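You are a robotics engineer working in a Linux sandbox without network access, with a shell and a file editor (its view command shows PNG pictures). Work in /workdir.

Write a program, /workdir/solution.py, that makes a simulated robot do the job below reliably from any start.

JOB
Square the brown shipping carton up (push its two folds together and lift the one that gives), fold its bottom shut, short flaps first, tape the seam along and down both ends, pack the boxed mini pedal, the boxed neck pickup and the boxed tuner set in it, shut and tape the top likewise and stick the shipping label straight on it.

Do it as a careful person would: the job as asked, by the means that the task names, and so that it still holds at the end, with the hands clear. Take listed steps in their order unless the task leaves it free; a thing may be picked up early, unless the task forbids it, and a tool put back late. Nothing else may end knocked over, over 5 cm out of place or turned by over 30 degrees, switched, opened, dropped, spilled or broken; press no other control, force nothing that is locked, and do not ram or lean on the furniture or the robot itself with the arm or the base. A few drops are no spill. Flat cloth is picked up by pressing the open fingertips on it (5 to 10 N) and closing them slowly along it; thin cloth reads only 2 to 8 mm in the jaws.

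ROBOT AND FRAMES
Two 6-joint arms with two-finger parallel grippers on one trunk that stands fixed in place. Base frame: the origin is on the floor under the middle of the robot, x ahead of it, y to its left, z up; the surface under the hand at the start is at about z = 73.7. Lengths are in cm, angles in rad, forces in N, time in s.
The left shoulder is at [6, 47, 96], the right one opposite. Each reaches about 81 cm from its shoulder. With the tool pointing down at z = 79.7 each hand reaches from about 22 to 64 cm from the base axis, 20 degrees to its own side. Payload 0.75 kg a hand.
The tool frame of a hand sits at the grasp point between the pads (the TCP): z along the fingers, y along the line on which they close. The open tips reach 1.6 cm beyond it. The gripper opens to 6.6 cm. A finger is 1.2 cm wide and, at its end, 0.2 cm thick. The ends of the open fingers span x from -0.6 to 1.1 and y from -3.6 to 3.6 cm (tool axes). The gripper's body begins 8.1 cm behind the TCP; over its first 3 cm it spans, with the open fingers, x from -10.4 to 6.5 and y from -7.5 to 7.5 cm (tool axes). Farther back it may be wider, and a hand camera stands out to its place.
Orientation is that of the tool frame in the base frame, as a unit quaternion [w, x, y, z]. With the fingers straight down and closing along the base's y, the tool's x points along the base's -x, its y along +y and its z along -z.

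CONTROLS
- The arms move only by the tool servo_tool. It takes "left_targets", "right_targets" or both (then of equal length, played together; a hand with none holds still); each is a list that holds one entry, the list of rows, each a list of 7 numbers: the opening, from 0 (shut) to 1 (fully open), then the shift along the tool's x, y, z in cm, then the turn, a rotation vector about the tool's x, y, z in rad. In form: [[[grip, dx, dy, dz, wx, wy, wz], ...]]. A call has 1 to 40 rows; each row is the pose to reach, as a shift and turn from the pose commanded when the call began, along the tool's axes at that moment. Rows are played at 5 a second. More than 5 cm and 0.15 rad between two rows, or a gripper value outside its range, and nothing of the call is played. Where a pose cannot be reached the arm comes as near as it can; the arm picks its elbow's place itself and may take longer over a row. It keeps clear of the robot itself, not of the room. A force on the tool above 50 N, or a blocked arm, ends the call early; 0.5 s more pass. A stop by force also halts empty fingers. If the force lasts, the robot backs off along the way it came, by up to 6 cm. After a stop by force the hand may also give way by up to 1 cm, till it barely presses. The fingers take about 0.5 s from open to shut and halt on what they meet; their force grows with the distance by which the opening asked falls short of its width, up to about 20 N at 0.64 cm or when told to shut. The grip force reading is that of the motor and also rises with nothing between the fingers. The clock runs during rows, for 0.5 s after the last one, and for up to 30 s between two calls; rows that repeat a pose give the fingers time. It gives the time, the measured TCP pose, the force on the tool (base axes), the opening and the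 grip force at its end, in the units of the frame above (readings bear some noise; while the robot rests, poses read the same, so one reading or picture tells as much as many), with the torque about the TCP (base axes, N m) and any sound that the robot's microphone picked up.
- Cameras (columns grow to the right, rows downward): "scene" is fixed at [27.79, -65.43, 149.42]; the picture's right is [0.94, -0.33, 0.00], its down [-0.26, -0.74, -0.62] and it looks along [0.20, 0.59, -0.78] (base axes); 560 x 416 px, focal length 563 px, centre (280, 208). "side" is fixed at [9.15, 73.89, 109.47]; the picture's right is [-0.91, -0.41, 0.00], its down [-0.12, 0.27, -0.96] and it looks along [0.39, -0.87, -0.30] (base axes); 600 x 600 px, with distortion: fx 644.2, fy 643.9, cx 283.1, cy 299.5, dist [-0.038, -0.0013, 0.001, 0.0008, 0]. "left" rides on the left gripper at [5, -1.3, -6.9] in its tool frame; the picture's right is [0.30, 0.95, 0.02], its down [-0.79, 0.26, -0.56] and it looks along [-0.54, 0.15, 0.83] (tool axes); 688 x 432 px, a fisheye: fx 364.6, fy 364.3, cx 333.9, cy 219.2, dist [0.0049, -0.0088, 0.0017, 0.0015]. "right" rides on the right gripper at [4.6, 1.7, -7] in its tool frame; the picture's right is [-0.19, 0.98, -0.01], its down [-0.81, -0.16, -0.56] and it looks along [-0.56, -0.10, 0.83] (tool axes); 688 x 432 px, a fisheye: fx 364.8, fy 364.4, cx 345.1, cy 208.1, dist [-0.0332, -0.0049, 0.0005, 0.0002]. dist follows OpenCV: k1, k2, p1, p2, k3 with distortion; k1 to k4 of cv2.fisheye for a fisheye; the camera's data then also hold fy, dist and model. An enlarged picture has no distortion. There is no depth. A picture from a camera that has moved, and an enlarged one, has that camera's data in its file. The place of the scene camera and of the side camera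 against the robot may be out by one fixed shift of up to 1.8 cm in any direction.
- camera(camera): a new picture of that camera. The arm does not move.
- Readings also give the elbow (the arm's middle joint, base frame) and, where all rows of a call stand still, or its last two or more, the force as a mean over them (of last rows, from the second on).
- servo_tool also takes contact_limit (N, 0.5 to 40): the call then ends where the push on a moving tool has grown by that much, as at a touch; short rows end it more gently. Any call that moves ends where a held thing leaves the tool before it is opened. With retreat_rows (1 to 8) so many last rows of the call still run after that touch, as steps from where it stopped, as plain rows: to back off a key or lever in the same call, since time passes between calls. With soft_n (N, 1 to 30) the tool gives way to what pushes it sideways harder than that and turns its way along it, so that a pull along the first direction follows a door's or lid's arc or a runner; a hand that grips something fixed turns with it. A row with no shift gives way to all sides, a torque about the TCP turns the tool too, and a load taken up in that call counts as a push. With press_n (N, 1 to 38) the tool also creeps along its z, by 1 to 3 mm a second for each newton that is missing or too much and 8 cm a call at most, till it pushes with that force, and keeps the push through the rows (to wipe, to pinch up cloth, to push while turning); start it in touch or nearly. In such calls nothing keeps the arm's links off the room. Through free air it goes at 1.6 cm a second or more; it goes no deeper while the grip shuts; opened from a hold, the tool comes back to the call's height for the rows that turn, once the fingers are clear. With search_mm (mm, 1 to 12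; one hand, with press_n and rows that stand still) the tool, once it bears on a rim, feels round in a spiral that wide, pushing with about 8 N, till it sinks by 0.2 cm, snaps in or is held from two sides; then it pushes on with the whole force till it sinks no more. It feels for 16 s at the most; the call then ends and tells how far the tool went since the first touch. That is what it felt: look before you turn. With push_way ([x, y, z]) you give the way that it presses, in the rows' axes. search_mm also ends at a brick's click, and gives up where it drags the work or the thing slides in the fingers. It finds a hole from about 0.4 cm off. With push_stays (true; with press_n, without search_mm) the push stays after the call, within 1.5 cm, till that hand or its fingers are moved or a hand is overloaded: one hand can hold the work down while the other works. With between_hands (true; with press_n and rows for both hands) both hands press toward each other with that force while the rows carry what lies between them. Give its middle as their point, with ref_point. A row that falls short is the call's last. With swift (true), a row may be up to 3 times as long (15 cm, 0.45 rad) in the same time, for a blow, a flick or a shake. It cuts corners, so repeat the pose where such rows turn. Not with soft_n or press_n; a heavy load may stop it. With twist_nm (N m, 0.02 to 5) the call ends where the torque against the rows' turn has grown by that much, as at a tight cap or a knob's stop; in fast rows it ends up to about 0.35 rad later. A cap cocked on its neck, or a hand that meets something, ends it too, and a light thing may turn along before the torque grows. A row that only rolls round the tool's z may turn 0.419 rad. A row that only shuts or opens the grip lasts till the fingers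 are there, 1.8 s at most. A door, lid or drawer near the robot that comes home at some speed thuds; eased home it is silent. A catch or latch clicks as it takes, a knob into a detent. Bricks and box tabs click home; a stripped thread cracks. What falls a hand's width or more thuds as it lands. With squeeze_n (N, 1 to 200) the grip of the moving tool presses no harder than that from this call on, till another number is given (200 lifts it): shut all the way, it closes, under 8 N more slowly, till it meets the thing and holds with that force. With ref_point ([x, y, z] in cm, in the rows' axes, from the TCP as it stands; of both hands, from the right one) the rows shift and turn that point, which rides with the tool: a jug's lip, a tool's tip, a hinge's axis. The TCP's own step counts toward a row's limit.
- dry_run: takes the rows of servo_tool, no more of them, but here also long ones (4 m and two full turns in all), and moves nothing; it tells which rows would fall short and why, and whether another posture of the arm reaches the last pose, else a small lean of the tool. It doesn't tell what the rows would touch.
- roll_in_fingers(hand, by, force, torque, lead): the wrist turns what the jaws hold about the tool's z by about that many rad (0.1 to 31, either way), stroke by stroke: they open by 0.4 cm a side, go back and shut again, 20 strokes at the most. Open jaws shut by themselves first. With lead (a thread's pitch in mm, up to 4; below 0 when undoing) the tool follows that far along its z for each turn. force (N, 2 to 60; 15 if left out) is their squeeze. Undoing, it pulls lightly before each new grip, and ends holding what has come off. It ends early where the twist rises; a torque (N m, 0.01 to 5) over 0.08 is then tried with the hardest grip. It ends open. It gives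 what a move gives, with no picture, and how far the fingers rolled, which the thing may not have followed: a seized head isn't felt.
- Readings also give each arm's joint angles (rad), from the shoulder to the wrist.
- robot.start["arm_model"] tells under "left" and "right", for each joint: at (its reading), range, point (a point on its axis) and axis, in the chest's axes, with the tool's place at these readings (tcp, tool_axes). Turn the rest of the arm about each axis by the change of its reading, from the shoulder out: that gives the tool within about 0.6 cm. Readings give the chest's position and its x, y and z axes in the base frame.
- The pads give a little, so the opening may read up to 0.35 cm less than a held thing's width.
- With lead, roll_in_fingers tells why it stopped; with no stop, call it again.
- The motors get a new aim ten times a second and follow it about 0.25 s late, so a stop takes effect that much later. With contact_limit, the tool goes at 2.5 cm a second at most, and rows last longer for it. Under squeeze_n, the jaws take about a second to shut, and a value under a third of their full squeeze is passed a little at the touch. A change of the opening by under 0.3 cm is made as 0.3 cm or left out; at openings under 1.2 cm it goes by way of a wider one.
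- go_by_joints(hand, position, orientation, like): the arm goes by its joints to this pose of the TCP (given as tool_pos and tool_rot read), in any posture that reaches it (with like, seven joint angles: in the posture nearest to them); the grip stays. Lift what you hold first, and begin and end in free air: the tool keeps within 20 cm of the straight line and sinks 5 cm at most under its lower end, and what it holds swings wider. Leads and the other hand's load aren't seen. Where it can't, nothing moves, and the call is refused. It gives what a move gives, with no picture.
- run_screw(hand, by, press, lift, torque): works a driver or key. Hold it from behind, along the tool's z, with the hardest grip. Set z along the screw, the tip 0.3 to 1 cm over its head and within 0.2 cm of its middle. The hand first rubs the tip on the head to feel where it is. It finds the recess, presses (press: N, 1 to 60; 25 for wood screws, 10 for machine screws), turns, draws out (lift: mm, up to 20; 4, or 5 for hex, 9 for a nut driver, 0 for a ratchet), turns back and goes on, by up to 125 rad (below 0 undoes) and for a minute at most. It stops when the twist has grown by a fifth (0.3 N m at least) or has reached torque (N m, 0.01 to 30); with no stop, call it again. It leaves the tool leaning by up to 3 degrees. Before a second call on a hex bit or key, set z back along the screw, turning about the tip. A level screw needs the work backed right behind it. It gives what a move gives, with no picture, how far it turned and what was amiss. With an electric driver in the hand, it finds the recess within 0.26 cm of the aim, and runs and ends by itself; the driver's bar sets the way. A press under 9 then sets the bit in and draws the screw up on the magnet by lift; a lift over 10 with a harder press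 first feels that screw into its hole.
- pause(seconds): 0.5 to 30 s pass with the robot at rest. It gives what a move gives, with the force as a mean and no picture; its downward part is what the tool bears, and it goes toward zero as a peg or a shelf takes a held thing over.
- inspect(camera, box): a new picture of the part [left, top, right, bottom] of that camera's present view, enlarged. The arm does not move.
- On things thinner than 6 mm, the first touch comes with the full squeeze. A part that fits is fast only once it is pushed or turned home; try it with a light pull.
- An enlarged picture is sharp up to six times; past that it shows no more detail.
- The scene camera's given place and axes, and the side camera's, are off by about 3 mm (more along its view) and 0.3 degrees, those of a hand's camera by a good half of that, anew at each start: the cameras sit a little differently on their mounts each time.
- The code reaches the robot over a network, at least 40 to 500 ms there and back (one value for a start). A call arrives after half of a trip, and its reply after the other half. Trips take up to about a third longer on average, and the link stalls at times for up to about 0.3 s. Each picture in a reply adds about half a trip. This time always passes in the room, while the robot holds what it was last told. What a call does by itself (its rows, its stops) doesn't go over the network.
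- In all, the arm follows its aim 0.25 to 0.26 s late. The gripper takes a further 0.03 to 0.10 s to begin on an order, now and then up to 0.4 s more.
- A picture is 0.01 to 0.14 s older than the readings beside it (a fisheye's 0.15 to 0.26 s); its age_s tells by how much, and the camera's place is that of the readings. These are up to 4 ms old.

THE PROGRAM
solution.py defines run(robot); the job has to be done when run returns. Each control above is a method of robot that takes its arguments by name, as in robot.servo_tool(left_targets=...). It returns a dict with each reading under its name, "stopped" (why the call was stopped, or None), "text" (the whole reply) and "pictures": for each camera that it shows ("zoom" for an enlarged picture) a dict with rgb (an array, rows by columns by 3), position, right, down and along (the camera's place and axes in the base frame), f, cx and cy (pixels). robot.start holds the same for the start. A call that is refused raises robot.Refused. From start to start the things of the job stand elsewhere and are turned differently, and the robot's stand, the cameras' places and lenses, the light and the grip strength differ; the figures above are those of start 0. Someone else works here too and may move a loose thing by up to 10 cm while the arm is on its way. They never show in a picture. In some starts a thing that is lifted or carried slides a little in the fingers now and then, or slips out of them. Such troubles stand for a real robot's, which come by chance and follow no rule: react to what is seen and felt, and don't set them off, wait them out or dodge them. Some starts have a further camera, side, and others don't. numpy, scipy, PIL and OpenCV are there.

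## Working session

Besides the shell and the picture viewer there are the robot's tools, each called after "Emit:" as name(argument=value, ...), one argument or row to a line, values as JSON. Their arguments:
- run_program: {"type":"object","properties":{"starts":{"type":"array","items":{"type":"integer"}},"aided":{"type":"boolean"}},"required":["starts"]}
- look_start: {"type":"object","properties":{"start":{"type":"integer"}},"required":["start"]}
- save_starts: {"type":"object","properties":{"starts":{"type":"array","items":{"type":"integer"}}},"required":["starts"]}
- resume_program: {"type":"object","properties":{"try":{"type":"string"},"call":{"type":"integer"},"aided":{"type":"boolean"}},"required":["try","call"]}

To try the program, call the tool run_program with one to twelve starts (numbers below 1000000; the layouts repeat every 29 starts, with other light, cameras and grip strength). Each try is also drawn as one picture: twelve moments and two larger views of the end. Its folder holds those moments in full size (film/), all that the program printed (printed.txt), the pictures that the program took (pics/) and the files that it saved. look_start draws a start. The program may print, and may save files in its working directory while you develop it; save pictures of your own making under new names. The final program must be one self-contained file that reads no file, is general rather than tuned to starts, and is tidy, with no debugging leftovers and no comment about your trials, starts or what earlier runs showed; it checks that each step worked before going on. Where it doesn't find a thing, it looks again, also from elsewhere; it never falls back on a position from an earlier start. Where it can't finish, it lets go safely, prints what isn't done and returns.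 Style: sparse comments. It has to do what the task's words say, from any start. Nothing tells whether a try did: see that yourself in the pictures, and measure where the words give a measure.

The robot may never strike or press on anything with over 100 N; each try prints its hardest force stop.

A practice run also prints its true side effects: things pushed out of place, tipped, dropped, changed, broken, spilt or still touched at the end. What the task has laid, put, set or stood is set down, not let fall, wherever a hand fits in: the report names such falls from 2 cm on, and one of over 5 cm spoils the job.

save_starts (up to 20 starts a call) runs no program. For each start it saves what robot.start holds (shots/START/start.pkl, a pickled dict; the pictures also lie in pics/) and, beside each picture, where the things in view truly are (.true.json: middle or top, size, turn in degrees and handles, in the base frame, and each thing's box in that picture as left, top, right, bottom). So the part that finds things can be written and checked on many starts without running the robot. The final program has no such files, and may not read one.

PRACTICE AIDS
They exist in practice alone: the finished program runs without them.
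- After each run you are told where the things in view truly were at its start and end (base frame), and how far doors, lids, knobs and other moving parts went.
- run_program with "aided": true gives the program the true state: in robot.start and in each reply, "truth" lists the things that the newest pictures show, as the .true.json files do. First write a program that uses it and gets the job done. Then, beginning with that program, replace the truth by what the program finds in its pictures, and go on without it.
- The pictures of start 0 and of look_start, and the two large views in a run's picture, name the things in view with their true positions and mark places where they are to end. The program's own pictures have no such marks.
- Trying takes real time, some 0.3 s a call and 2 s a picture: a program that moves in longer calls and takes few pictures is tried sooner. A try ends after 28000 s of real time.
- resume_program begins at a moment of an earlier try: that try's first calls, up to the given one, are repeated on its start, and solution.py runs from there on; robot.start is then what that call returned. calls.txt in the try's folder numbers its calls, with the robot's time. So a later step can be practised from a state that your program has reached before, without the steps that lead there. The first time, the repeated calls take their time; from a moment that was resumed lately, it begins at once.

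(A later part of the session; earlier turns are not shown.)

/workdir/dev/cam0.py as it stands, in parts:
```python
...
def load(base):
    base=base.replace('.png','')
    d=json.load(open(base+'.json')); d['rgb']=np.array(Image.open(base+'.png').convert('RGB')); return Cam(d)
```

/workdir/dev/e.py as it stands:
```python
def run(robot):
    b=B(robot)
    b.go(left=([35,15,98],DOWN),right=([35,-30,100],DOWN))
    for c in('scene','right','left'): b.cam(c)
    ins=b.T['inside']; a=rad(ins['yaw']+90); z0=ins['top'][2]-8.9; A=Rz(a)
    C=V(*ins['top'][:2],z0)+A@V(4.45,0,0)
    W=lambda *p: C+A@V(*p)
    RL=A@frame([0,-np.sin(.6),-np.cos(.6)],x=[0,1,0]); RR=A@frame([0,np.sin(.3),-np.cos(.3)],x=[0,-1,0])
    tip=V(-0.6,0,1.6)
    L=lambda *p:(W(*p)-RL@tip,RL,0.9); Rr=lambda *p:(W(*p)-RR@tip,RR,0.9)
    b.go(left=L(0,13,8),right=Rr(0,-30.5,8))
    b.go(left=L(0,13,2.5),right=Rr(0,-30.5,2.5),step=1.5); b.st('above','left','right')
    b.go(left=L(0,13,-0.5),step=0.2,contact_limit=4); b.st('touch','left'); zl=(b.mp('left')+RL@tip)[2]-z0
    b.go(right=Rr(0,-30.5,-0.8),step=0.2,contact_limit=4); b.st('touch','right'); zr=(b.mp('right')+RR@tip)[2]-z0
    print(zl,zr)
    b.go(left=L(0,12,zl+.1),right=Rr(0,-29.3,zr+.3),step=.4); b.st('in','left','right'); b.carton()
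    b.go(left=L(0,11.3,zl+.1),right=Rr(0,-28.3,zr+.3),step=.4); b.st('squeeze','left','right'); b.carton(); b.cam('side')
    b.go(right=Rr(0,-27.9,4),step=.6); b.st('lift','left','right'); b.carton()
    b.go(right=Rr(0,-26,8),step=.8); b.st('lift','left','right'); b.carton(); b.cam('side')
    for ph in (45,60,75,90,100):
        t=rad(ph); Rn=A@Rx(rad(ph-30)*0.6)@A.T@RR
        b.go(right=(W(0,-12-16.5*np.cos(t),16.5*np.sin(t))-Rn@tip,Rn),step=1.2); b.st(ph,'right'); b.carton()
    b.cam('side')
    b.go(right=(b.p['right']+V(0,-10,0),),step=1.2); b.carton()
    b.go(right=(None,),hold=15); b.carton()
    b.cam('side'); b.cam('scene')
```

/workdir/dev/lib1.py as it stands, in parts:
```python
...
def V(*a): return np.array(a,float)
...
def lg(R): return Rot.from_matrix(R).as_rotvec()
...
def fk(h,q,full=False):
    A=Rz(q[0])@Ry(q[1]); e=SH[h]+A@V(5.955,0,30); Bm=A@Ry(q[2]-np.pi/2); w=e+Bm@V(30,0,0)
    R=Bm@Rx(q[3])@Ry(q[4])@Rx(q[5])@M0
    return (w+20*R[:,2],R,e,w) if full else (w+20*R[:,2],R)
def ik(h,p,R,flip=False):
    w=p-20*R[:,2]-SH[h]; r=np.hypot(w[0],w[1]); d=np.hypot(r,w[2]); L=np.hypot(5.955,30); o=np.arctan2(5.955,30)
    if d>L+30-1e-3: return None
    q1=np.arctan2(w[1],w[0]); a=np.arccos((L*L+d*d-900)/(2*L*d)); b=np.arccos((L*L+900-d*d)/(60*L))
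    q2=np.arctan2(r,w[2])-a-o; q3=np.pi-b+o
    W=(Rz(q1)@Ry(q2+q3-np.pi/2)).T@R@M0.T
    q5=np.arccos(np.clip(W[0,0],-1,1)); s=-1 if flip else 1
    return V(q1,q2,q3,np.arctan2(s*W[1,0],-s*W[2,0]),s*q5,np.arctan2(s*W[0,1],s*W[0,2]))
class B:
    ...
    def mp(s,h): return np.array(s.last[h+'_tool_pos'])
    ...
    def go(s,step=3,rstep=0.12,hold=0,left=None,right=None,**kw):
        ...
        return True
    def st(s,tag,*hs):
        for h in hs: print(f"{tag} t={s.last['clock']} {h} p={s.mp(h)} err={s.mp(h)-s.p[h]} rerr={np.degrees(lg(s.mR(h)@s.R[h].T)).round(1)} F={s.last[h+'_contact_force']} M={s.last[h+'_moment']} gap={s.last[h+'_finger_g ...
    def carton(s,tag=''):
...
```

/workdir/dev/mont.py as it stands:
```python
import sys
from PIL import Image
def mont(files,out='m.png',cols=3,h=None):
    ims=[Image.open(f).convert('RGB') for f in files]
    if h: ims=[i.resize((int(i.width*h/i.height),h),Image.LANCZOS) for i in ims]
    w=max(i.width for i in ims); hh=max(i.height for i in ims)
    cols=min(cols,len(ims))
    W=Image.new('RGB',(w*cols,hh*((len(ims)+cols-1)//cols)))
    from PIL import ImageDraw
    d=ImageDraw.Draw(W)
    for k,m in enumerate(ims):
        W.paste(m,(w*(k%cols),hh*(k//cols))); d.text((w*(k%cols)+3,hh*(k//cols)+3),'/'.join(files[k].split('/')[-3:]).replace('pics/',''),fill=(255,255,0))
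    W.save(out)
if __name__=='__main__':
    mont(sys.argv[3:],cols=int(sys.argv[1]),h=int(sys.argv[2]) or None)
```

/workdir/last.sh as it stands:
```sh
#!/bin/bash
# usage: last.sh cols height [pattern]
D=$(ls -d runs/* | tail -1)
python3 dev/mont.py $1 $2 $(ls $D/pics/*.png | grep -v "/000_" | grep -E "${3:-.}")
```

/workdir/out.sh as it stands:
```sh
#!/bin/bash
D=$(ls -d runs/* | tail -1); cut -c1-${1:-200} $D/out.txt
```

Emit:
run_program(
  starts=[16],
  aided=true,
)

```text
start 16: the program ran to its end; ended at 30 s after 24 calls; force stops 0; side effects: the hand isn't clear of ship tuners; picture: runs/007_start16/film.png
truly, at the start (base frame, cm): brown shipping carton middle [48.5, -3.5, 74.3], turned -94.0 degrees; boxed mini pedal middle [33.9, 14.0, 76.2], turned -121.0 degrees; brown shipping carton inside top [44.0, -3.1, 83.0], turned -94.0 degrees; boxed neck pickup middle [47.1, 17.4, 75.9], turned -112.0 degrees; boxed tuner set middle [55.6, 18.4, 76.0], turned -101.0 degrees; shipping label middle [67.7, 13.5, 81.6], turned -100.0 degrees; brown shipping carton left bottom flap middle [39.8, 0.7, 75.0], turned to 0.0 degrees (shut 90.0, open 0.0); brown shipping carton back bottom flap middle [37.9, -19.7, 75.3], turned to 0.0 degrees (shut 90.0, open 0.0); brown shipping carton front bottom flap middle [39.1, -2.8, 74.3], turned to 0.0 degrees (shut 90.0, open 0.0); power lead middle [46.6, 38.5, 74.4]; brown shipping carton right bottom flap middle [38.0, -23.2, 74.6], turned to -0.0 degrees (shut 90.0, open 0.0); brown shipping carton left wall middle [48.7, 0.0, 75.0], turned to 2.0 degrees (shut 90.0, open 0.0); power plug middle [53.2, 36.2, 74.7], turned -78.0 degrees; patch lead middle [44.6, 42.5, 74.7]; brown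 shipping carton back wall middle [47.2, -20.4, 75.3], turned to 178.0 degrees (shut 90.0, open 0.0); brown shipping carton right wall middle [47.0, -23.9, 74.6], turned to 2.0 degrees (shut 90.0, open 0.0)
truly, at the end (base frame, cm): brown shipping carton middle [48.5, -3.5, 74.3], turned -94.0 degrees; boxed mini pedal middle [33.9, 14.0, 76.2], turned -121.0 degrees; brown shipping carton inside top [44.0, -3.1, 83.0], turned -94.0 degrees; boxed neck pickup middle [47.1, 17.4, 75.9], turned -112.0 degrees; boxed tuner set middle [55.6, 18.4, 76.0], turned -101.0 degrees; shipping label middle [67.7, 13.5, 81.6], turned -100.0 degrees; brown shipping carton left wall middle [48.7, 0.0, 75.0], turned to 2.0 degrees (shut 90.0, open 0.0); brown shipping carton left top flap middle [57.7, -0.6, 75.0], turned to 0.0 degrees (shut 90.0, open 0.0); brown shipping carton left bottom flap middle [39.8, 0.7, 75.0], turned to 0.0 degrees (shut 90.0, open 0.0); brown shipping carton back wall middle [47.2, -20.4, 75.3], turned to 178.0 degrees (shut 90.0, open 0.0); brown shipping carton right wall middle [47.0, -23.9, 74.6], turned to 2.0 degrees (shut 90.0, open 0.0); brown shipping carton front top flap middle [57.8, -4.1, 74.3], turned to 0.0 degrees (shut 90.0, open 0.0); brown shipping carton front bottom flap middle [39.1, -2.8, 74.3], turned to 0.0 degrees (shut 90.0, open 0.0); brown shipping carton back top flap middle [56.6, -21.1, 75.3], turned to 0.0 degrees (shut 90.0, open 0.0); brown shipping carton right top flap middle [55.9, -24.6, 74.6], turned to -0.0 degrees (shut 90.0, open 0.0); brown shipping carton back bottom flap middle [37.9, -19.7, 75.3], turned to 0.0 degrees (shut 90.0, open 0.0)
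truly, parts that move: brown shipping carton left bottom flap turns from 90 (shut) to 0 (open) degrees: 0 at the start, 0 to 0 on the way, 0 at the end; brown shipping carton back bottom flap turns from 90 (shut) to 0 (open) degrees: 0 at the start, 0 to 0 on the way, 0 at the end; brown shipping carton front bottom flap turns from 90 (shut) to 0 (open) degrees: 0 at the start, 0 to 0 on the way, 0 at the end; brown shipping carton right bottom flap turns from 90 (shut) to 0 (open) degrees: -0 at the start, -0 to -0 on the way, -0 at the end; brown shipping carton left wall turns from 90 (shut) to 0 (open) degrees: 2 at the start, 2 to 2 on the way, 2 at the end; brown shipping carton back wall turns from 90 (shut) to 0 (open) degrees: 178 at the start, 178 to 178 on the way, 178 at the end; brown shipping carton right wall turns from 90 (shut) to 0 (open) degrees: 2 at the start, 2 to 2 on the way, 2 at the end; brown shipping carton right top flap turns from 90 (shut) to 0 (open) degrees: -0 at the start, -0 to -0 on the way, -0 at the end
```

```bash
cd /workdir; ./out.sh; ./last.sh 4 400 side
```

```text
above t=7.7 left p=[49.31 10.85 77.89] err=[-0.13 -0.1   0.31] rerr=[-0.   0.3 -0.5] F=[-6.2, 3.9, 5.2] M=[0.1, 0.24, -0.24] gap=5.9 gf=0.3
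above t=7.7 right p=[ 46.38 -34.56  78.34] err=[0.14 0.32 0.39] rerr=[ 0.7 -0.3  0.2] F=[1.6, 1.0, 4.1] M=[-0.05, 0.27, 0.18] gap=5.9 gf=0.1
  STOP stopped in row 4 (left hand): the force on the tool changed by as much as was asked; the commanded p
touch t=9.1 left p=[49.26 10.66 77.6 ] err=[-0.18 -0.29  0.02] rerr=[-0.1  0.8  0.2] F=[-3.0, 0.4, -0.7] M=[-0.03, -0.18, 0.24] gap=5.88 gf=0.0
  STOP stopped in row 4 (right hand): the force on the tool changed by as much as was asked; the commanded 
touch t=10.5 right p=[ 46.36 -34.61  78.09] err=[0.12 0.27 0.14] rerr=[ 0.5 -0.3  0.1] F=[-2.1, -0.5, -1.6] M=[-0.02, -0.27, -0.16] gap=5.9 gf=0.1
2.5182485001815422 2.6387737413958376
in t=12.0 left p=[49.36  9.91 78.1 ] err=[-0.01 -0.05  0.4 ] rerr=[-0.5  0.4  0.4] F=[-12.2, 6.4, 2.7] M=[-0.1, -0.2, 0.21] gap=5.9 gf=0.0
in t=12.0 right p=[ 46.18 -33.43  78.25] err=[-0.14  0.25 -0.14] rerr=[ 0.3  0.4 -0.1] F=[-2.6, -0.9, -3.4] M=[-0.01, -0.27, -0.08] gap=5.9 gf=0.0
 carton [48.5, -3.5, 74.3] -94.0 0 bbf=0 btf=0 bw=178 fbf=0 lbf=0 ltf=0 lw=2 rbf=0 rtf=0 rw=2
squeeze t=13.2 left p=[49.29  9.13 78.13] err=[-0.03 -0.13  0.43] rerr=[-0.5  0.4  0.4] F=[-11.4, 7.1, 3.2] M=[-0.1, -0.2, 0.24] gap=5.9 gf=0.1
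squeeze t=13.2 right p=[ 46.31 -32.54  78.5 ] err=[-0.08  0.14  0.11] rerr=[ 0.5  0.2 -0.1] F=[-3.8, -1.8, -2.0] M=[0.0, -0.21, -0.07] gap=5.9 gf=0.1
 carton [48.5, -3.5, 74.3] -94.0 0 bbf=0 btf=0 bw=178 fbf=0 lbf=0 ltf=0 lw=2 rbf=0 rtf=0 rw=2
lift t=14.4 left p=[49.29  9.13 78.13] err=[-0.03 -0.13  0.43] rerr=[-0.5  0.4  0.3] F=[-12.0, 6.8, 4.2] M=[-0.11, -0.2, 0.19] gap=5.9 gf=0.1
lift t=14.4 right p=[ 46.06 -32.15  78.84] err=[-0.36  0.14 -0.61] rerr=[ 0.4  0.9 -0.1] F=[-0.2, -1.0, -7.4] M=[0.05, -0.29, -0.19] gap=5.9 gf=0.0
 carton [48.5, -3.5, 74.3] -94.0 0 bbf=0 btf=0 bw=178 fbf=0 ftf=0 lbf=0 ltf=0 lw=2 rbf=0 rtf=0 rw=2
lift t=16.2 left p=[49.29  9.13 78.13] err=[-0.03 -0.13  0.43] rerr=[-0.5  0.4  0.3] F=[-12.0, 6.9, 2.6] M=[-0.11, -0.22, 0.22] gap=5.9 gf=0.2
lift t=16.2 right p=[ 46.25 -30.33  82.88] err=[-0.3   0.06 -0.57] rerr=[ 0.3  1.  -0.2] F=[-0.1, 0.0, -7.6] M=[0.07, -0.25, -0.14] gap=5.9 gf=0.1
 carton [48.5, -3.5, 74.3] -94.0 0 bbf=0 btf=0 bw=178 fbf=0 ftf=0 lbf=0 ltf=0 lw=2 rbf=0 rtf=0 rw=2
45 t=17.8 right p=[ 46.56 -28.07  86.49] err=[-0.14  0.19 -0.45] rerr=[0.1 0.4 0.3] F=[6.4, 2.8, -4.4] M=[-0.11, -0.07, 0.03] gap=5.9 gf=0.0
 carton [48.5, -3.5, 74.3] -94.0 0 bbf=0 btf=0 bw=178 fbf=0 ftf=0 lbf=0 ltf=0 lw=2 rbf=0 rtf=0 rw=2
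60 t=19.5 right p=[ 46.72 -25.01  88.76] err=[-0.21  0.01 -0.59] rerr=[-0.2  0.9  0. ] F=[0.3, 0.8, -5.9] M=[-0.21, -0.23, -0.07] gap=5.9 gf=0.1
 carton [48.5, -3.5, 74.3] -94.0 0 bbf=0 btf=0 bw=178 fbf=0 ftf=0 lbf=0 ltf=0 lw=2 rbf=0 rtf=0 rw=2
75 t=20.9 right p=[ 46.96 -21.16  91.1 ] err=[-0.24  0.02  0.33] rerr=[ 0.1 -0.3  0.3] F=[-7.6, -2.9, 1.1] M=[-0.13, 0.03, 0.18] gap=5.9 gf=0.0
 carton [48.5, -3.5, 74.3] -94.0 0 bbf=0 btf=0 bw=178 fbf=0 ftf=0 lbf=0 ltf=0 lw=2 rbf=0 rtf=0 rw=2
90 t=22.4 right p=[ 47.25 -16.96  91.69] err=[-0.24  0.06  0.61] rerr=[-0.1 -0.5  0.2] F=[-8.8, -4.1, 2.8] M=[-0.02, 0.12, 0.31] gap=5.9 gf=0.0
 carton [48.5, -3.5, 74.3] -94.0 0 bbf=0 btf=0 bw=178 fbf=0 ftf=0 lbf=0 ltf=0 lw=2 rbf=0 rtf=0 rw=2
100 t=23.6 right p=[ 47.56 -14.21  91.1 ] err=[-0.12 -0.01  0.45] rerr=[-0.  -0.6  0.1] F=[-8.2, -3.6, 1.5] M=[-0.29, -0.18, -0.14] gap=5.9 gf=0.0
 carton [48.5, -3.5, 74.3] -94.0 0 bbf=0 btf=0 bw=178 fbf=0 ftf=0 lbf=0 ltf=0 lw=2 rbf=0 rtf=0 rw=2
 carton [48.5, -3.5, 74.3] -94.0 0 bbf=0 btf=0 bw=178 fbf=0 ftf=0 lbf=0 ltf=0 lw=2 rbf=0 rtf=0 rw=2
 carton [48.5, -3.5, 74.3] -94.0 0 bbf=0 btf=0 bw=178 fbf=0 ftf=0 lbf=0 ltf=0 lw=2 rbf=0 rtf=0 rw=2
```

View /workdir/m.png

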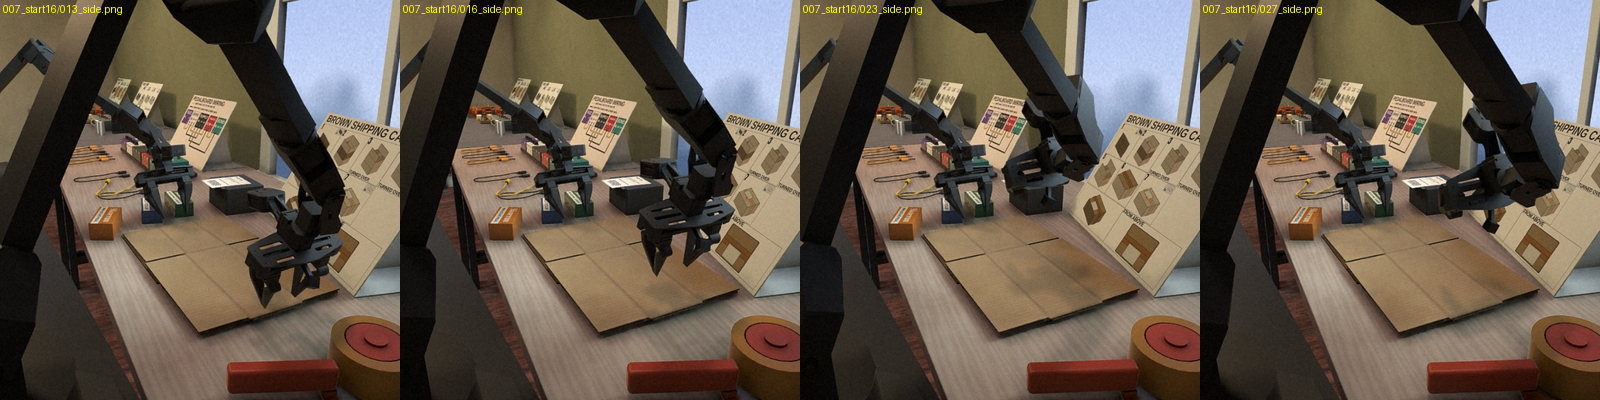

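```bash
cd /workdir; python3 - <<'E'
s=open('dev/lib1.py').read()
s=s.replace("    def st(s,tag,*hs):","""    def touch(s,h,d=(0,0,-1),n=4,rows=8):
        s.go(**{h:(None,)},hold=rows,press_n=n,push_way=[float(x) for x in s.R[h].T@V(*d)])
        d=V(*d); s.p[h]=s.p[h]+d*((s.mp(h)-s.p[h])@d)
    def st(s,tag,*hs):""")
open('dev/lib1.py','w').write(s)
s=open('dev/e.py').read()
s=s.replace("b.go(left=L(0,13,-0.5),step=0.2,contact_limit=4)","b.touch('left',rows=14)").replace("b.go(right=Rr(0,-30.5,-0.8),step=0.2,contact_limit=4)","b.touch('right',rows=14)")
open('dev/e.py','w').write(s)
E
cat dev/lib1.py dev/e.py > solution.py
```

```text
(no output)
```

Emit:
run_program(
  starts=[16],
  aided=true,
)

```text
start 16: the program ran to its end; ended at 35 s after 24 calls; force stops 0; side effects: the hand isn't clear of ship pickup; picture: runs/008_start16/film.png
truly, at the start (base frame, cm): brown shipping carton middle [48.5, -3.5, 74.3], turned -94.0 degrees; boxed mini pedal middle [33.9, 14.0, 76.2], turned -121.0 degrees; brown shipping carton inside top [44.0, -3.1, 83.0], turned -94.0 degrees; boxed neck pickup middle [47.1, 17.4, 75.9], turned -112.0 degrees; boxed tuner set middle [55.6, 18.4, 76.0], turned -101.0 degrees; shipping label middle [67.7, 13.5, 81.6], turned -100.0 degrees; brown shipping carton left bottom flap middle [39.8, 0.7, 75.0], turned to 0.0 degrees (shut 90.0, open 0.0); brown shipping carton back bottom flap middle [37.9, -19.7, 75.3], turned to 0.0 degrees (shut 90.0, open 0.0); brown shipping carton front bottom flap middle [39.1, -2.8, 74.3], turned to 0.0 degrees (shut 90.0, open 0.0); power lead middle [46.6, 38.5, 74.4]; brown shipping carton right bottom flap middle [38.0, -23.2, 74.6], turned to -0.0 degrees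 (shut 90.0, open 0.0); brown shipping carton left wall middle [48.7, 0.0, 75.0], turned to 2.0 degrees (shut 90.0, open 0.0); power plug middle [53.2, 36.2, 74.7], turned -78.0 degrees; patch lead middle [44.6, 42.5, 74.7]; brown shipping carton back wall middle [47.2, -20.4, 75.3], turned to 178.0 degrees (shut 90.0, open 0.0); brown shipping carton right wall middle [47.0, -23.9, 74.6], turned to 2.0 degrees (shut 90.0, open 0.0)
truly, at the end (base frame, cm): brown shipping carton middle [48.4, -2.6, 74.3], turned -94.0 degrees; boxed mini pedal middle [33.9, 14.0, 76.2], turned -121.0 degrees; brown shipping carton inside top [43.9, -2.3, 83.0], turned -94.0 degrees; boxed neck pickup middle [47.1, 17.4, 75.9], turned -112.0 degrees; boxed tuner set middle [55.6, 18.4, 76.0], turned -101.0 degrees; shipping label middle [67.7, 13.5, 81.6], turned -100.0 degrees; brown shipping carton left wall middle [48.6, 0.9, 75.0], turned to 2.0 degrees (shut 90.0, open 0.0); brown shipping carton left top flap middle [57.6, 0.3, 75.0], turned to 0.0 degrees (shut 90.0, open 0.0); brown shipping carton left bottom flap middle [39.7, 1.6, 75.0], turned to 0.0 degrees (shut 90.0, open 0.0); brown shipping carton back wall middle [47.2, -19.5, 75.3], turned to 178.0 degrees (shut 90.0, open 0.0); brown shipping carton right wall middle [47.0, -23.0, 74.6], turned to 2.0 degrees (shut 90.0, open 0.0); brown shipping carton front top flap middle [57.8, -3.2, 74.3], turned to 0.0 degrees (shut 90.0, open 0.0); brown shipping carton front bottom flap middle [39.0, -1.9, 74.3], turned to 0.0 degrees (shut 90.0, open 0.0); brown shipping carton right top flap middle [56.0, -23.6, 74.6], turned to -0.0 degrees (shut 90.0, open 0.0); brown shipping carton back top flap middle [56.6, -20.1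, 75.3], turned to 0.0 degrees (shut 90.0, open 0.0); brown shipping carton right bottom flap middle [38.0, -22.4, 74.6], turned to -0.0 degrees (shut 90.0, open 0.0)
truly, parts that move: brown shipping carton left bottom flap turns from 90 (shut) to 0 (open) degrees: 0 at the start, 0 to 0 on the way, 0 at the end; brown shipping carton back bottom flap turns from 90 (shut) to 0 (open) degrees: 0 at the start, 0 to 0 on the way, 0 at the end; brown shipping carton front bottom flap turns from 90 (shut) to 0 (open) degrees: 0 at the start, 0 to 0 on the way, 0 at the end; brown shipping carton right bottom flap turns from 90 (shut) to 0 (open) degrees: -0 at the start, -0 to -0 on the way, -0 at the end; brown shipping carton left wall turns from 90 (shut) to 0 (open) degrees: 2 at the start, 2 to 2 on the way, 2 at the end; brown shipping carton back wall turns from 90 (shut) to 0 (open) degrees: 178 at the start, 178 to 178 on the way, 178 at the end; brown shipping carton right wall turns from 90 (shut) to 0 (open) degrees: 2 at the start, 2 to 2 on the way, 2 at the end; brown shipping carton right top flap turns from 90 (shut) to 0 (open) degrees: -0 at the start, -0 to -0 on the way, -0 at the end
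```

```bash
cd /workdir; ./out.sh 300; ./last.sh 4 400 side
```

```text
above t=7.9 left p=[49.31 10.84 77.87] err=[-0.13 -0.11  0.29] rerr=[ 0.1  0.2 -0.1] F=[-8.3, 5.1, 5.7] M=[0.1, 0.26, -0.25] gap=5.9 gf=0.3
above t=7.9 right p=[ 46.37 -34.56  78.3 ] err=[0.13 0.32 0.35] rerr=[ 1. -0. -0.] F=[0.9, 0.9, 4.1] M=[0.0, 0.28, 0.13] gap=5.9 gf=0.1
touch t=11.6 left p=[49.29 10.46 77.47] err=[-0.15 -0.49  0.  ] rerr=[-0.5  0.2  0.3] F=[-9.2, 4.1, 7.9] M=[0.13, 0.43, -0.14] gap=5.92 gf=0.9
touch t=15.2 right p=[ 46.38 -34.63  75.92] err=[0.14 0.25 0.  ] rerr=[ 1.   0.  -0.1] F=[-2.9, -2.1, 13.2] M=[-0.13, 0.61, 0.25] gap=5.93 gf=0.9
2.3882485001815468 0.46877374139583594
in t=16.6 left p=[49.36 10.1  77.11] err=[-0.01  0.14 -0.46] rerr=[-0.1  0.3  0.2] F=[-11.3, 6.1, 3.9] M=[-0.07, 0.1, 0.0] gap=5.9 gf=0.3
in t=16.6 right p=[ 46.38 -34.68  75.9 ] err=[ 0.06 -1.   -0.32] rerr=[ 0.7  0.2 -0.9] F=[-7.2, -6.6, 10.1] M=[-0.01, 0.52, 0.17] gap=5.92 gf=1.2
 carton [48.5, -3.5, 74.3] -94.0 0 bbf=0 btf=0 bw=178 fbf=0 ftf=0 lbf=0 ltf=0 lw=2 rbf=0 rtf=0 rw=2
squeeze t=17.8 left p=[49.44  9.48 77.1 ] err=[ 0.12  0.22 -0.47] rerr=[0.1 0.1 0.2] F=[-9.7, 6.7, 3.7] M=[-0.07, -0.06, 0.12] gap=5.9 gf=0.0
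squeeze t=17.8 right p=[ 46.7  -33.78  75.92] err=[ 0.31 -1.1  -0.3 ] rerr=[ 0.6  0.  -0.7] F=[-7.0, -8.5, 10.4] M=[-0.13, 0.42, 0.27] gap=5.92 gf=0.3
 carton [48.5, -3.5, 74.3] -94.0 0 bbf=0 btf=0 bw=178 fbf=0 ftf=0 lbf=0 ltf=0 lw=2 rbf=0 rtf=0 rw=2
lift t=19.8 left p=[49.44  9.48 77.1 ] err=[ 0.12  0.22 -0.47] rerr=[0.1 0.1 0.2] F=[-12.1, 7.1, 3.4] M=[-0.08, -0.04, 0.11] gap=5.9 gf=0.1
lift t=19.8 right p=[ 45.82 -32.16  77.96] err=[-0.6   0.13 -1.49] rerr=[ 0.4  1.6 -0.1] F=[1.3, 0.6, -8.0] M=[0.02, -0.3, -0.19] gap=5.9 gf=0.0
 carton [48.4, -2.6, 74.3] -94.0 0 bbf=0 btf=0 bw=178 fbf=0 ftf=0 lbf=0 ltf=0 lw=2 rbf=0 rtf=0 rw=2
lift t=21.6 left p=[49.44  9.48 77.1 ] err=[ 0.12  0.22 -0.47] rerr=[0.1 0.1 0.2] F=[-11.3, 5.8, 3.5] M=[-0.1, -0.11, 0.13] gap=5.9 gf=0.1
lift t=21.6 right p=[ 45.94 -30.31  81.85] err=[-0.61  0.08 -1.6 ] rerr=[ 0.4  1.7 -0.1] F=[0.4, 0.7, -8.0] M=[0.07, -0.23, -0.14] gap=5.9 gf=0.1
 carton [48.4, -2.6, 74.3] -94.0 0 bbf=0 btf=0 bw=178 fbf=0 ftf=0 lbf=0 ltf=0 lw=2 rbf=0 rtf=0 rw=2
45 t=23.2 right p=[ 46.08 -28.17  85.2 ] err=[-0.62  0.09 -1.74] rerr=[0.  1.5 0.4] F=[0.8, 1.1, -6.3] M=[-0.14, -0.25, -0.03] gap=5.9 gf=0.0
 carton [48.4, -2.6, 74.3] -94.0 0 bbf=0 btf=0 bw=178 fbf=0 ftf=0 lbf=0 ltf=0 lw=2 rbf=0 rtf=0 rw=2
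60 t=24.6 right p=[ 46.51 -25.23  87.8 ] err=[-0.42 -0.21 -1.55] rerr=[-0.2  1.5 -0.1] F=[0.9, 0.8, -6.5] M=[-0.18, -0.26, -0.1] gap=5.9 gf=0.1
 carton [48.4, -2.6, 74.3] -94.0 0 bbf=0 btf=0 bw=178 fbf=0 ftf=0 lbf=0 ltf=0 lw=2 rbf=0 rtf=0 rw=2
75 t=26.0 right p=[ 46.92 -21.22  90.24] err=[-0.28 -0.04 -0.53] rerr=[0.1 0.1 0.1] F=[-8.4, -2.9, 1.6] M=[-0.19, -0.24, -0.12] gap=5.9 gf=0.2
 carton [48.4, -2.6, 74.3] -94.0 0 bbf=0 btf=0 bw=178 fbf=0 ftf=0 lbf=0 ltf=0 lw=2 rbf=0 rtf=0 rw=2
90 t=27.4 right p=[ 47.25 -17.07  90.61] err=[-0.24 -0.05 -0.47] rerr=[-0.2  0.3  0.3] F=[-10.2, -3.8, 2.7] M=[-0.21, -0.13, -0.03] gap=5.9 gf=0.0
 carton [48.4, -2.6, 74.3] -94.0 0 bbf=0 btf=0 bw=178 fbf=0 ftf=0 lbf=0 ltf=0 lw=2 rbf=0 rtf=0 rw=2
100 t=28.6 right p=[ 47.4  -14.3   89.99] err=[-0.28 -0.1  -0.66] rerr=[-0.1  0.1  0.1] F=[-10.2, -2.9, 2.7] M=[-0.22, -0.16, -0.17] gap=5.9 gf=0.1
 carton [48.4, -2.6, 74.3] -94.0 0 bbf=0 btf=0 bw=178 fbf=0 ftf=0 lbf=0 ltf=0 lw=2 rbf=0 rtf=0 rw=2
 carton [48.4, -2.6, 74.3] -94.0 0 bbf=0 btf=0 bw=178 fbf=0 ftf=0 lbf=0 ltf=0 lw=2 rbf=0 rtf=0 rw=2
 carton [48.4, -2.6, 74.3] -94.0 0 bbf=0 btf=0 bw=178 fbf=0 ftf=0 lbf=0 ltf=0 lw=2 rbf=0 rtf=0 rw=2
```

View /workdir/m.png

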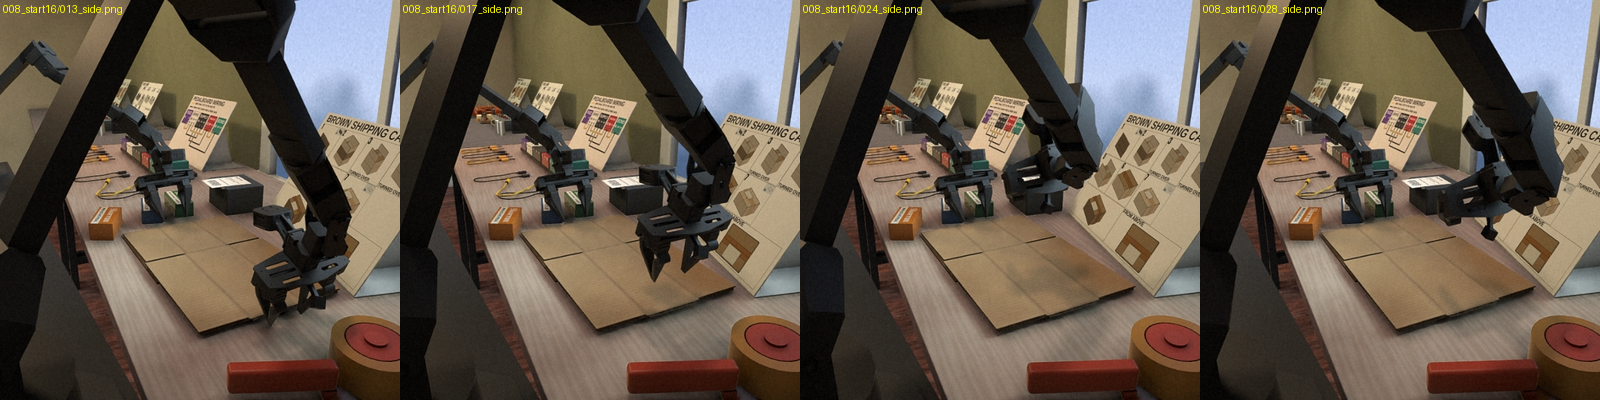

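```bash
cd /workdir; cat > dev/kp.py <<'E'
import sys,builtins; sys.path.insert(0,'dev')
from lib1 import *
print=builtins.print
def jac(h,q):
    p,R=fk(h,q); J=np.zeros((6,6))
    for i in range(6):
        d=q.copy(); d[i]+=1e-5; p2,R2=fk(h,d); J[:3,i]=(p2-p)/1e-5/100; J[3:,i]=lg(R2@R.T)/1e-5
    return J
D=[];T=[]
for f in sys.argv[1:]:
  for e in pickle.load(open(f,'rb')):
    for h,(p,R,q,F,M,mp,mR) in e.items():
        qc=ik(h,p,R,q[4]<0); qm=ik(h,mp,mR,q[4]<0)
        D.append(q-qc); T.append(jac(h,q).T@np.r_[F,M]); print(h,(D[-1]*1000).round(0),T[-1],((qm-q)*1000).round(1))
D=np.array(D);T=np.array(T)
print((T*T).sum(0)/(D*T).sum(0))
E
python3 dev/kp.py runs/007_start16/log.pkl
```

```text
left [ 4. -9.  2.  2.  5.  4.] [-0.08 -0.74  0.12  0.09  0.73  0.04] [-0.7 -0.9  0.3 -0.5  1.9 -0.9]
right [ 4. 18. -8.  3.  5.  4.] [-0.19 -0.03 -3.21 -0.25 -1.88 -0.06] [ 1.  -1.6 -0.  -0.3 -0.4  0.5]
left [-2. -4.  4.  7. -1. -3.] [-1.88  0.02  3.18  0.43  2.26  0.07] [ 0.1 -1.3  0.2  0.3  0.3 -3.3]
right [ 4. -4. 10. 10.  4. -6.] [ 0.69  0.21  2.65 -0.28  1.82 -0.08] [-1.  -1.2  0.5 -0.1 -1.  -0.1]
left [-2. -3. -5.  6. 13. -4.] [-0.79 -1.3   1.21  0.15  1.64  0.06] [ 1.  -0.8  0.2 -0.5  2.2 -0.5]
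right [ 4. -6. -3. 12.  5. -8.] [ 0.38 -1.75 -1.34  0.19  0.05 -0.09] [-2.3  0.2 -1.   2.5  2.2 -3.3]
left [ 1. -6. -0. -7.  7. -5.] [-1.54  0.72  3.56  0.4   2.22 -0.05] [ 0.7 -0.9  2.4 -2.7 -0.6  1.2]
right [ 3.  4.  1.  8.  2. -4.] [-0.09  1.65  1.6  -0.28  0.19 -0.  ] [ 0.5 -0.3 -0.6  0.9 -0.6  3.8]
left [-0. -7.  0. -6.  7. -7.] [-1.01  0.36  3.26  0.39  2.06 -0.08] [ 0.9  0.6  0.6 -2.9 -0.3  0.5]
right [ 0. -2.  1. 10.  3. -7.] [-0.25  1.36  1.91 -0.35  0.48  0.  ] [-0.7 -0.4  0.4  1.2  1.1  0.9]
right [ 1. 14.  5. 14. -2. -8.] [-0.56  2.91  1.53 -0.31 -0.35  0.09] [-0.9 -0.8 -0.8  3.1  0.7 -2. ]
right [-1. 13.  3. 12.  1. -7.] [-0.12  3.04  1.68 -0.25 -0.25  0.06] [-0.6 -0.9  0.8  1.5  0.4  0.6]
right [ 5. 10.  3.  8. -5. -6.] [-0.05  1.23 -1.27  0.06 -1.3  -0.06] [-1.6  0.2 -2.7 -2.3  3.  -0.2]
right [ 1. 11.  3.  0.  1.  2.] [ 0.19  2.45  1.34 -0.6  -0.39 -0.08] [-0.1  0.4 -1.7 -1.8  1.   1.5]
right [  2. -12.   9.  -1.   1.  -3.] [ 0.96 -0.04  2.22 -0.71  1.48 -0.11] [-0.6  0.2 -1.2  2.3  0.6 -1.4]
right [  5. -18.   4. -10.  -0.  10.] [ 1.27 -0.83  2.06 -0.69  1.86 -0.09] [-1.2  0.1  1.3  1.9 -0.  -2.8]
right [  1. -12.   6.  -2.  -4.  -1.] [ 1.05 -0.38  2.02 -0.86  1.02 -0.1 ] [ 0.7 -1.6  0.8  0.3  0.5 -0.5]
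right [  4.  17. -10.  11.  -1.   1.] [-1.85  1.85 -1.65  0.57 -2.33  0.07] [ 0.3 -1.1 -0.8 -2.6  2.3  2. ]
right [ 4. 15. -9. 11.  1. -0.] [-1.51  2.1  -1.93  0.72 -2.52  0.09] [ 0.7 -0.  -0.1 -2.  -0.2  2.3]
[ 6803.74   200.52   565.48   441.69   812.91 -9919.74]
```

```bash
cd /workdir; python3 - <<'E'
import re
s=open('dev/lib1.py').read()
a=s.index("    def touch("); b=s.index("    def st(s,tag")
s=s[:a]+'''    def touch(s,h,d=(0,0,-1),far=4,st=0.3):
        d=V(*d); lag=[]; F=[]; start=s.p[h]
        for i in range(int(far/st)):
            lag.append((s.p[h]-s.mp(h))@d); F.append(-V(*s.last[h+'_contact_force'])@d)
            if len(lag)>1 and (lag[-1]-min(lag[-3:])>0.35 and F[-1]-min(F[-3:])>2 or F[-1]-min(F[-3:])>8): break
            s.go(**{h:(s.p[h]+d*st,)})
        print('touch',h,np.array(lag),np.array(F))
    def settle(s,n=1,**tg):
        for i in range(n):
            s.go(**{h:(s.p[h]+V(*t[0])-s.mp(h),t[1]@s.mR(h).T@s.R[h]) for h,t in tg.items()})
'''+s[b:]
s=s.replace(""" M={s.last[h+'_moment']}""","")
open('dev/lib1.py','w').write(s)
s=open('dev/e.py').read()
s=s.replace(",rows=14","").replace("(.6)","(.4)").replace("zl+.1","zl+.3").replace("zr+.3","zr+.6")
open('dev/e.py','w').write(s)
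E
cat dev/lib1.py dev/e.py > solution.py
```

```text
(no output)
```

Emit:
run_program(
  starts=[2],
  aided=true,
)

```text
start 2: the program ran to its end; ended at 40 s after 38 calls; force stops 0; side effects: ship box left is still touched; picture: runs/009_start2/film.png
truly, at the start (base frame, cm): brown shipping carton middle [42.6, -10.9, 73.9], turned -100.0 degrees; boxed mini pedal middle [33.5, 19.7, 75.9], turned -99.0 degrees; brown shipping carton inside top [38.2, -10.1, 82.6], turned -100.0 degrees; boxed neck pickup middle [50.5, 23.7, 75.6], turned 85.0 degrees; boxed tuner set middle [41.8, 20.6, 75.7], turned 70.0 degrees; shipping label middle [61.8, 20.1, 81.3], turned -74.0 degrees; brown shipping carton left bottom flap middle [34.3, -5.8, 74.6], turned to 0.0 degrees (shut 90.0, open 0.0); brown shipping carton front bottom flap middle [33.3, -9.2, 73.9], turned to 0.0 degrees (shut 90.0, open 0.0); brown shipping carton left wall middle [43.2, -7.4, 74.6], turned to 2.0 degrees (shut 90.0, open 0.0); brown shipping carton back bottom flap middle [30.3, -25.9, 74.9], turned to 0.0 degrees (shut 90.0, open 0.0); brown shipping carton right bottom flap middle [30.0, -29.4, 74.2], turned to -0.0 degrees (shut 90.0, open 0.0); brown shipping carton back wall middle [39.5, -27.6, 74.9], turned to 178.0 degrees (shut 90.0, open 0.0); brown shipping carton left top flap middle [52.0, -9.1, 74.6], turned to 0.0 degrees (shut 90.0, open 0.0); brown shipping carton front top flap middle [51.8, -12.6, 73.9], turned to 0.0 degrees (shut 90.0, open 0.0); power lead middle [42.6, 35.1, 74.0]; brown shipping carton right wall middle [38.9, -31.1, 74.2], turned to 2.0 degrees (shut 90.0, open 0.0)
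truly, at the end (base frame, cm): brown shipping carton middle [49.5, -1.8, 73.9], turned -102.0 degrees; boxed mini pedal middle [33.5, 19.7, 75.9], turned -99.0 degrees; brown shipping carton inside top [45.2, -0.9, 82.6], turned -102.0 degrees; boxed neck pickup middle [50.5, 23.7, 75.6], turned 85.0 degrees; boxed tuner set middle [41.8, 20.6, 75.7], turned 70.0 degrees; shipping label middle [61.8, 20.1, 81.3], turned -74.0 degrees; brown shipping carton left wall middle [50.2, 1.6, 74.6], turned to 2.0 degrees (shut 90.0, open 0.0); brown shipping carton left bottom flap middle [41.4, 3.4, 74.6], turned to -0.1 degrees (shut 90.0, open 0.0); brown shipping carton left top flap middle [59.1, -0.2, 74.6], turned to -0.0 degrees (shut 90.0, open 0.0); brown shipping carton front bottom flap middle [40.3, 0.1, 74.0], turned to 0.3 degrees (shut 90.0, open 0.0); brown shipping carton front top flap middle [58.7, -3.7, 74.0], turned to 0.3 degrees (shut 90.0, open 0.0); label feeder middle [64.3, 20.8, 77.5], turned -74.0 degrees; red tape gun middle [47.4, -48.8, 76.7], turned 10.0 degrees; brown shipping carton right wall middle [45.4, -21.9, 74.2], turned to 2.0 degrees (shut 90.0, open 0.0); power plug middle [52.3, 32.9, 74.3], turned -71.0 degrees; brown shipping carton right top flap middle [54.2, -23.7, 74.2], turned to 0.0 degrees (shut 90.0, open 0.0)
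truly, parts that move: brown shipping carton left bottom flap turns from 90 (shut) to 0 (open) degrees: 0 at the start, -0.1 to 0 on the way, -0.1 at the end; brown shipping carton front bottom flap turns from 90 (shut) to 0 (open) degrees: 0 at the start, 0 to 0.3 on the way, 0.3 at the end; brown shipping carton left wall turns from 90 (shut) to 0 (open) degrees: 2 at the start, 2 to 2.1 on the way, 2 at the end; brown shipping carton back bottom flap turns from 90 (shut) to 0 (open) degrees: 0 at the start, 0 to 0 on the way, 0 at the end; brown shipping carton right bottom flap turns from 90 (shut) to 0 (open) degrees: -0 at the start, -0 to 0.2 on the way, 0.2 at the end; brown shipping carton back wall turns from 90 (shut) to 0 (open) degrees: 178 at the start, 178 to 178 on the way, 178 at the end; brown shipping carton left top flap turns from 90 (shut) to 0 (open) degrees: 0 at the start, 0 to 0 on the way, -0 at the end; brown shipping carton front top flap turns from 90 (shut) to 0 (open) degrees: 0 at the start, 0 to 0.3 on the way, 0.3 at the end
```

```bash
cd /workdir; ./out.sh 300; ./last.sh 5 400 'side|scene'
```

```text
above t=7.6 left p=[45.13  2.84 77.95] err=[ 0.09 -0.25  0.51] rerr=[-0.1 -0.1 -0.1] F=[2.9, -1.3, 3.9] gap=5.9 gf=0.1
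above t=7.6 right p=[ 37.45 -41.63  77.89] err=[0.35 0.31 0.34] rerr=[ 0.7 -0.7 -0.1] F=[1.9, 0.4, 4.0] gap=5.9 gf=0.0
touch left [0.51 0.47 0.42 0.43 0.42 0.39 0.47 0.57 0.86] [ 3.9  4.6  4.   3.5  4.3  4.2  3.9  5.9 10.2]
touch t=13.8 left p=[45.13  2.89 75.9 ] err=[ 0.09 -0.2   0.86] rerr=[-0.2 -0.2  0.2] F=[-2.7, 3.3, 10.2] gap=5.83 gf=0.0
touch right [0.32 0.32 0.27 0.29 0.27 0.25 0.33 0.32 0.58] [ 3.9  4.2  4.   4.   4.4  4.6  5.   5.  17.7]
touch t=20.1 right p=[ 37.35 -41.56  75.73] err=[0.25 0.38 0.58] rerr=[ 0.9 -0.5 -0.2] F=[-6.0, -0.8, 17.7] gap=5.83 gf=0.0
0.9599534149805891 0.6787737413958439
in t=21.7 left p=[44.95  2.25 76.23] err=[0.08 0.15 0.03] rerr=[0.  0.2 0.3] F=[-12.0, 10.5, 3.2] gap=5.9 gf=0.0
in t=21.7 right p=[ 36.95 -40.56  75.85] err=[-0.36  0.2  -0.48] rerr=[ 0.8  1.  -0.7] F=[-0.8, -1.1, -5.2] gap=5.9 gf=0.1
 carton [42.6, -10.4, 73.9] -101.0 0 bbf=0 btf=0 bw=178 fbf=0 ftf=0 lbf=0 ltf=0 lw=2 rbf=0 rtf=0 rw=2
squeeze t=22.9 left p=[45.17  1.9  76.37] err=[0.42 0.49 0.17] rerr=[0.1 0.  0.9] F=[-13.6, 13.9, 4.9] gap=5.87 gf=0.1
squeeze t=22.9 right p=[ 36.96 -39.9   75.94] err=[-0.53 -0.13 -0.39] rerr=[ 0.9  1.4 -1.5] F=[-3.7, -4.0, -2.1] gap=5.87 gf=0.0
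 carton [42.8, -9.9, 73.9] -101.0 0 bbf=0 btf=0 bw=178 fbf=0 ftf=0 lbf=0 ltf=0 lw=2 rbf=0 rtf=0 rw=2
lift t=24.6 left p=[45.22  1.93 76.38] err=[0.47 0.52 0.18] rerr=[0.2 0.1 0.9] F=[-12.4, 14.2, 5.0] gap=5.87 gf=0.0
lift t=24.6 right p=[ 36.96 -39.58  78.25] err=[-0.6 -0.2 -0.8] rerr=[ 0.6  1.7 -1.4] F=[-2.1, -2.6, -8.4] gap=5.9 gf=0.1
 carton [42.8, -9.9, 74.6] -101.0 3 bbf=0 btf=0 bw=178 fbf=0 ftf=0 lbf=0 ltf=0 lw=2 rbf=0 rtf=0 rw=2
lift t=26.4 left p=[45.65  2.26 76.4 ] err=[0.9  0.85 0.2 ] rerr=[0.2 0.1 1.5] F=[-12.3, 14.8, 5.4] gap=5.87 gf=0.1
lift t=26.4 right p=[ 37.39 -38.41  82.12] err=[-0.5  -0.9  -0.93] rerr=[ 0.4  1.8 -2.5] F=[-2.6, -7.2, -7.3] gap=5.9 gf=0.1
 carton [43.3, -9.3, 75.7] -101.0 8 bbf=0 btf=0 bw=178 fbf=0 ftf=0 lbf=0 ltf=0 lw=2 rbf=0 rtf=0 rw=2
45 t=27.9 right p=[ 37.98 -36.84  85.71] err=[-0.28 -1.43 -0.83] rerr=[-0.3  2.1 -3.3] F=[-3.4, -9.9, -4.1] gap=5.87 gf=0.1
 carton [44.1, -8.1, 76.7] -102.0 14 bbf=0 btf=0 bw=178 fbf=0 ftf=0 lbf=0 ltf=0 lw=2 rbf=0 rtf=0 rw=2
60 t=29.3 right p=[ 39.43 -35.21  88.25] err=[ 0.61 -3.   -0.7 ] rerr=[-0.7  2.1 -6.7] F=[-3.5, -17.6, 1.3] gap=5.9 gf=0.5
 carton [45.1, -6.9, 77.5] -102.0 17 bbf=0 btf=0 bw=178 fbf=0 ftf=0 lbf=0 ltf=0 lw=2 rbf=0 rtf=0 rw=2
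75 t=30.6 right p=[ 41.46 -33.33  90.39] err=[ 1.97 -4.91  0.02] rerr=[-0.8  0.4 -8.8] F=[-10.9, -26.8, 11.9] gap=5.94 gf=2.6
 carton [46.5, -5.2, 78.2] -101.0 21 bbf=0 btf=0 bw=178 fbf=0 ftf=0 lbf=0 ltf=0 lw=2 rbf=0 rtf=0 rw=2
  STOP stopped in row 1 (right hand): the arm was blocked (hand on something outside); the commanded pose i
90 t=31.4 right p=[ 41.57 -33.42  90.39] err=[0. 0. 0.] rerr=[0. 0. 0.] F=[-0.6, 0.0, -1.7] gap=5.9 gf=0.0
 carton [46.6, -5.2, 78.2] -101.0 21 bbf=0 btf=0 bw=178 fbf=0 ftf=0 lbf=0 ltf=0 lw=2 rbf=0 rtf=0 rw=2
  STOP stopped in row 10 (right hand): the arm was blocked (hand on something outside); the commanded pose 
100 t=33.9 right p=[ 43.74 -29.21  89.96] err=[0. 0. 0.] rerr=[0. 0. 0.] F=[10.3, 1.1, -7.1] gap=5.9 gf=0.0
 carton [49.6, -0.9, 78.3] -103.0 21 bbf=0 btf=0 bw=178 fbf=0 ftf=0 lbf=0 ltf=0 lw=2 rbf=0 rtf=0 rw=2
 carton [49.5, -1.8, 73.9] -102.0 0 bbf=0 btf=0 bw=178 fbf=0 ftf=0 lbf=0 ltf=0 lw=2 rbf=0 rtf=0 rw=2
 carton [49.5, -1.8, 73.9] -102.0 0 bbf=0 btf=0 bw=178 fbf=0 ftf=0 lbf=0 ltf=0 lw=2 rbf=0 rtf=0 rw=2
```

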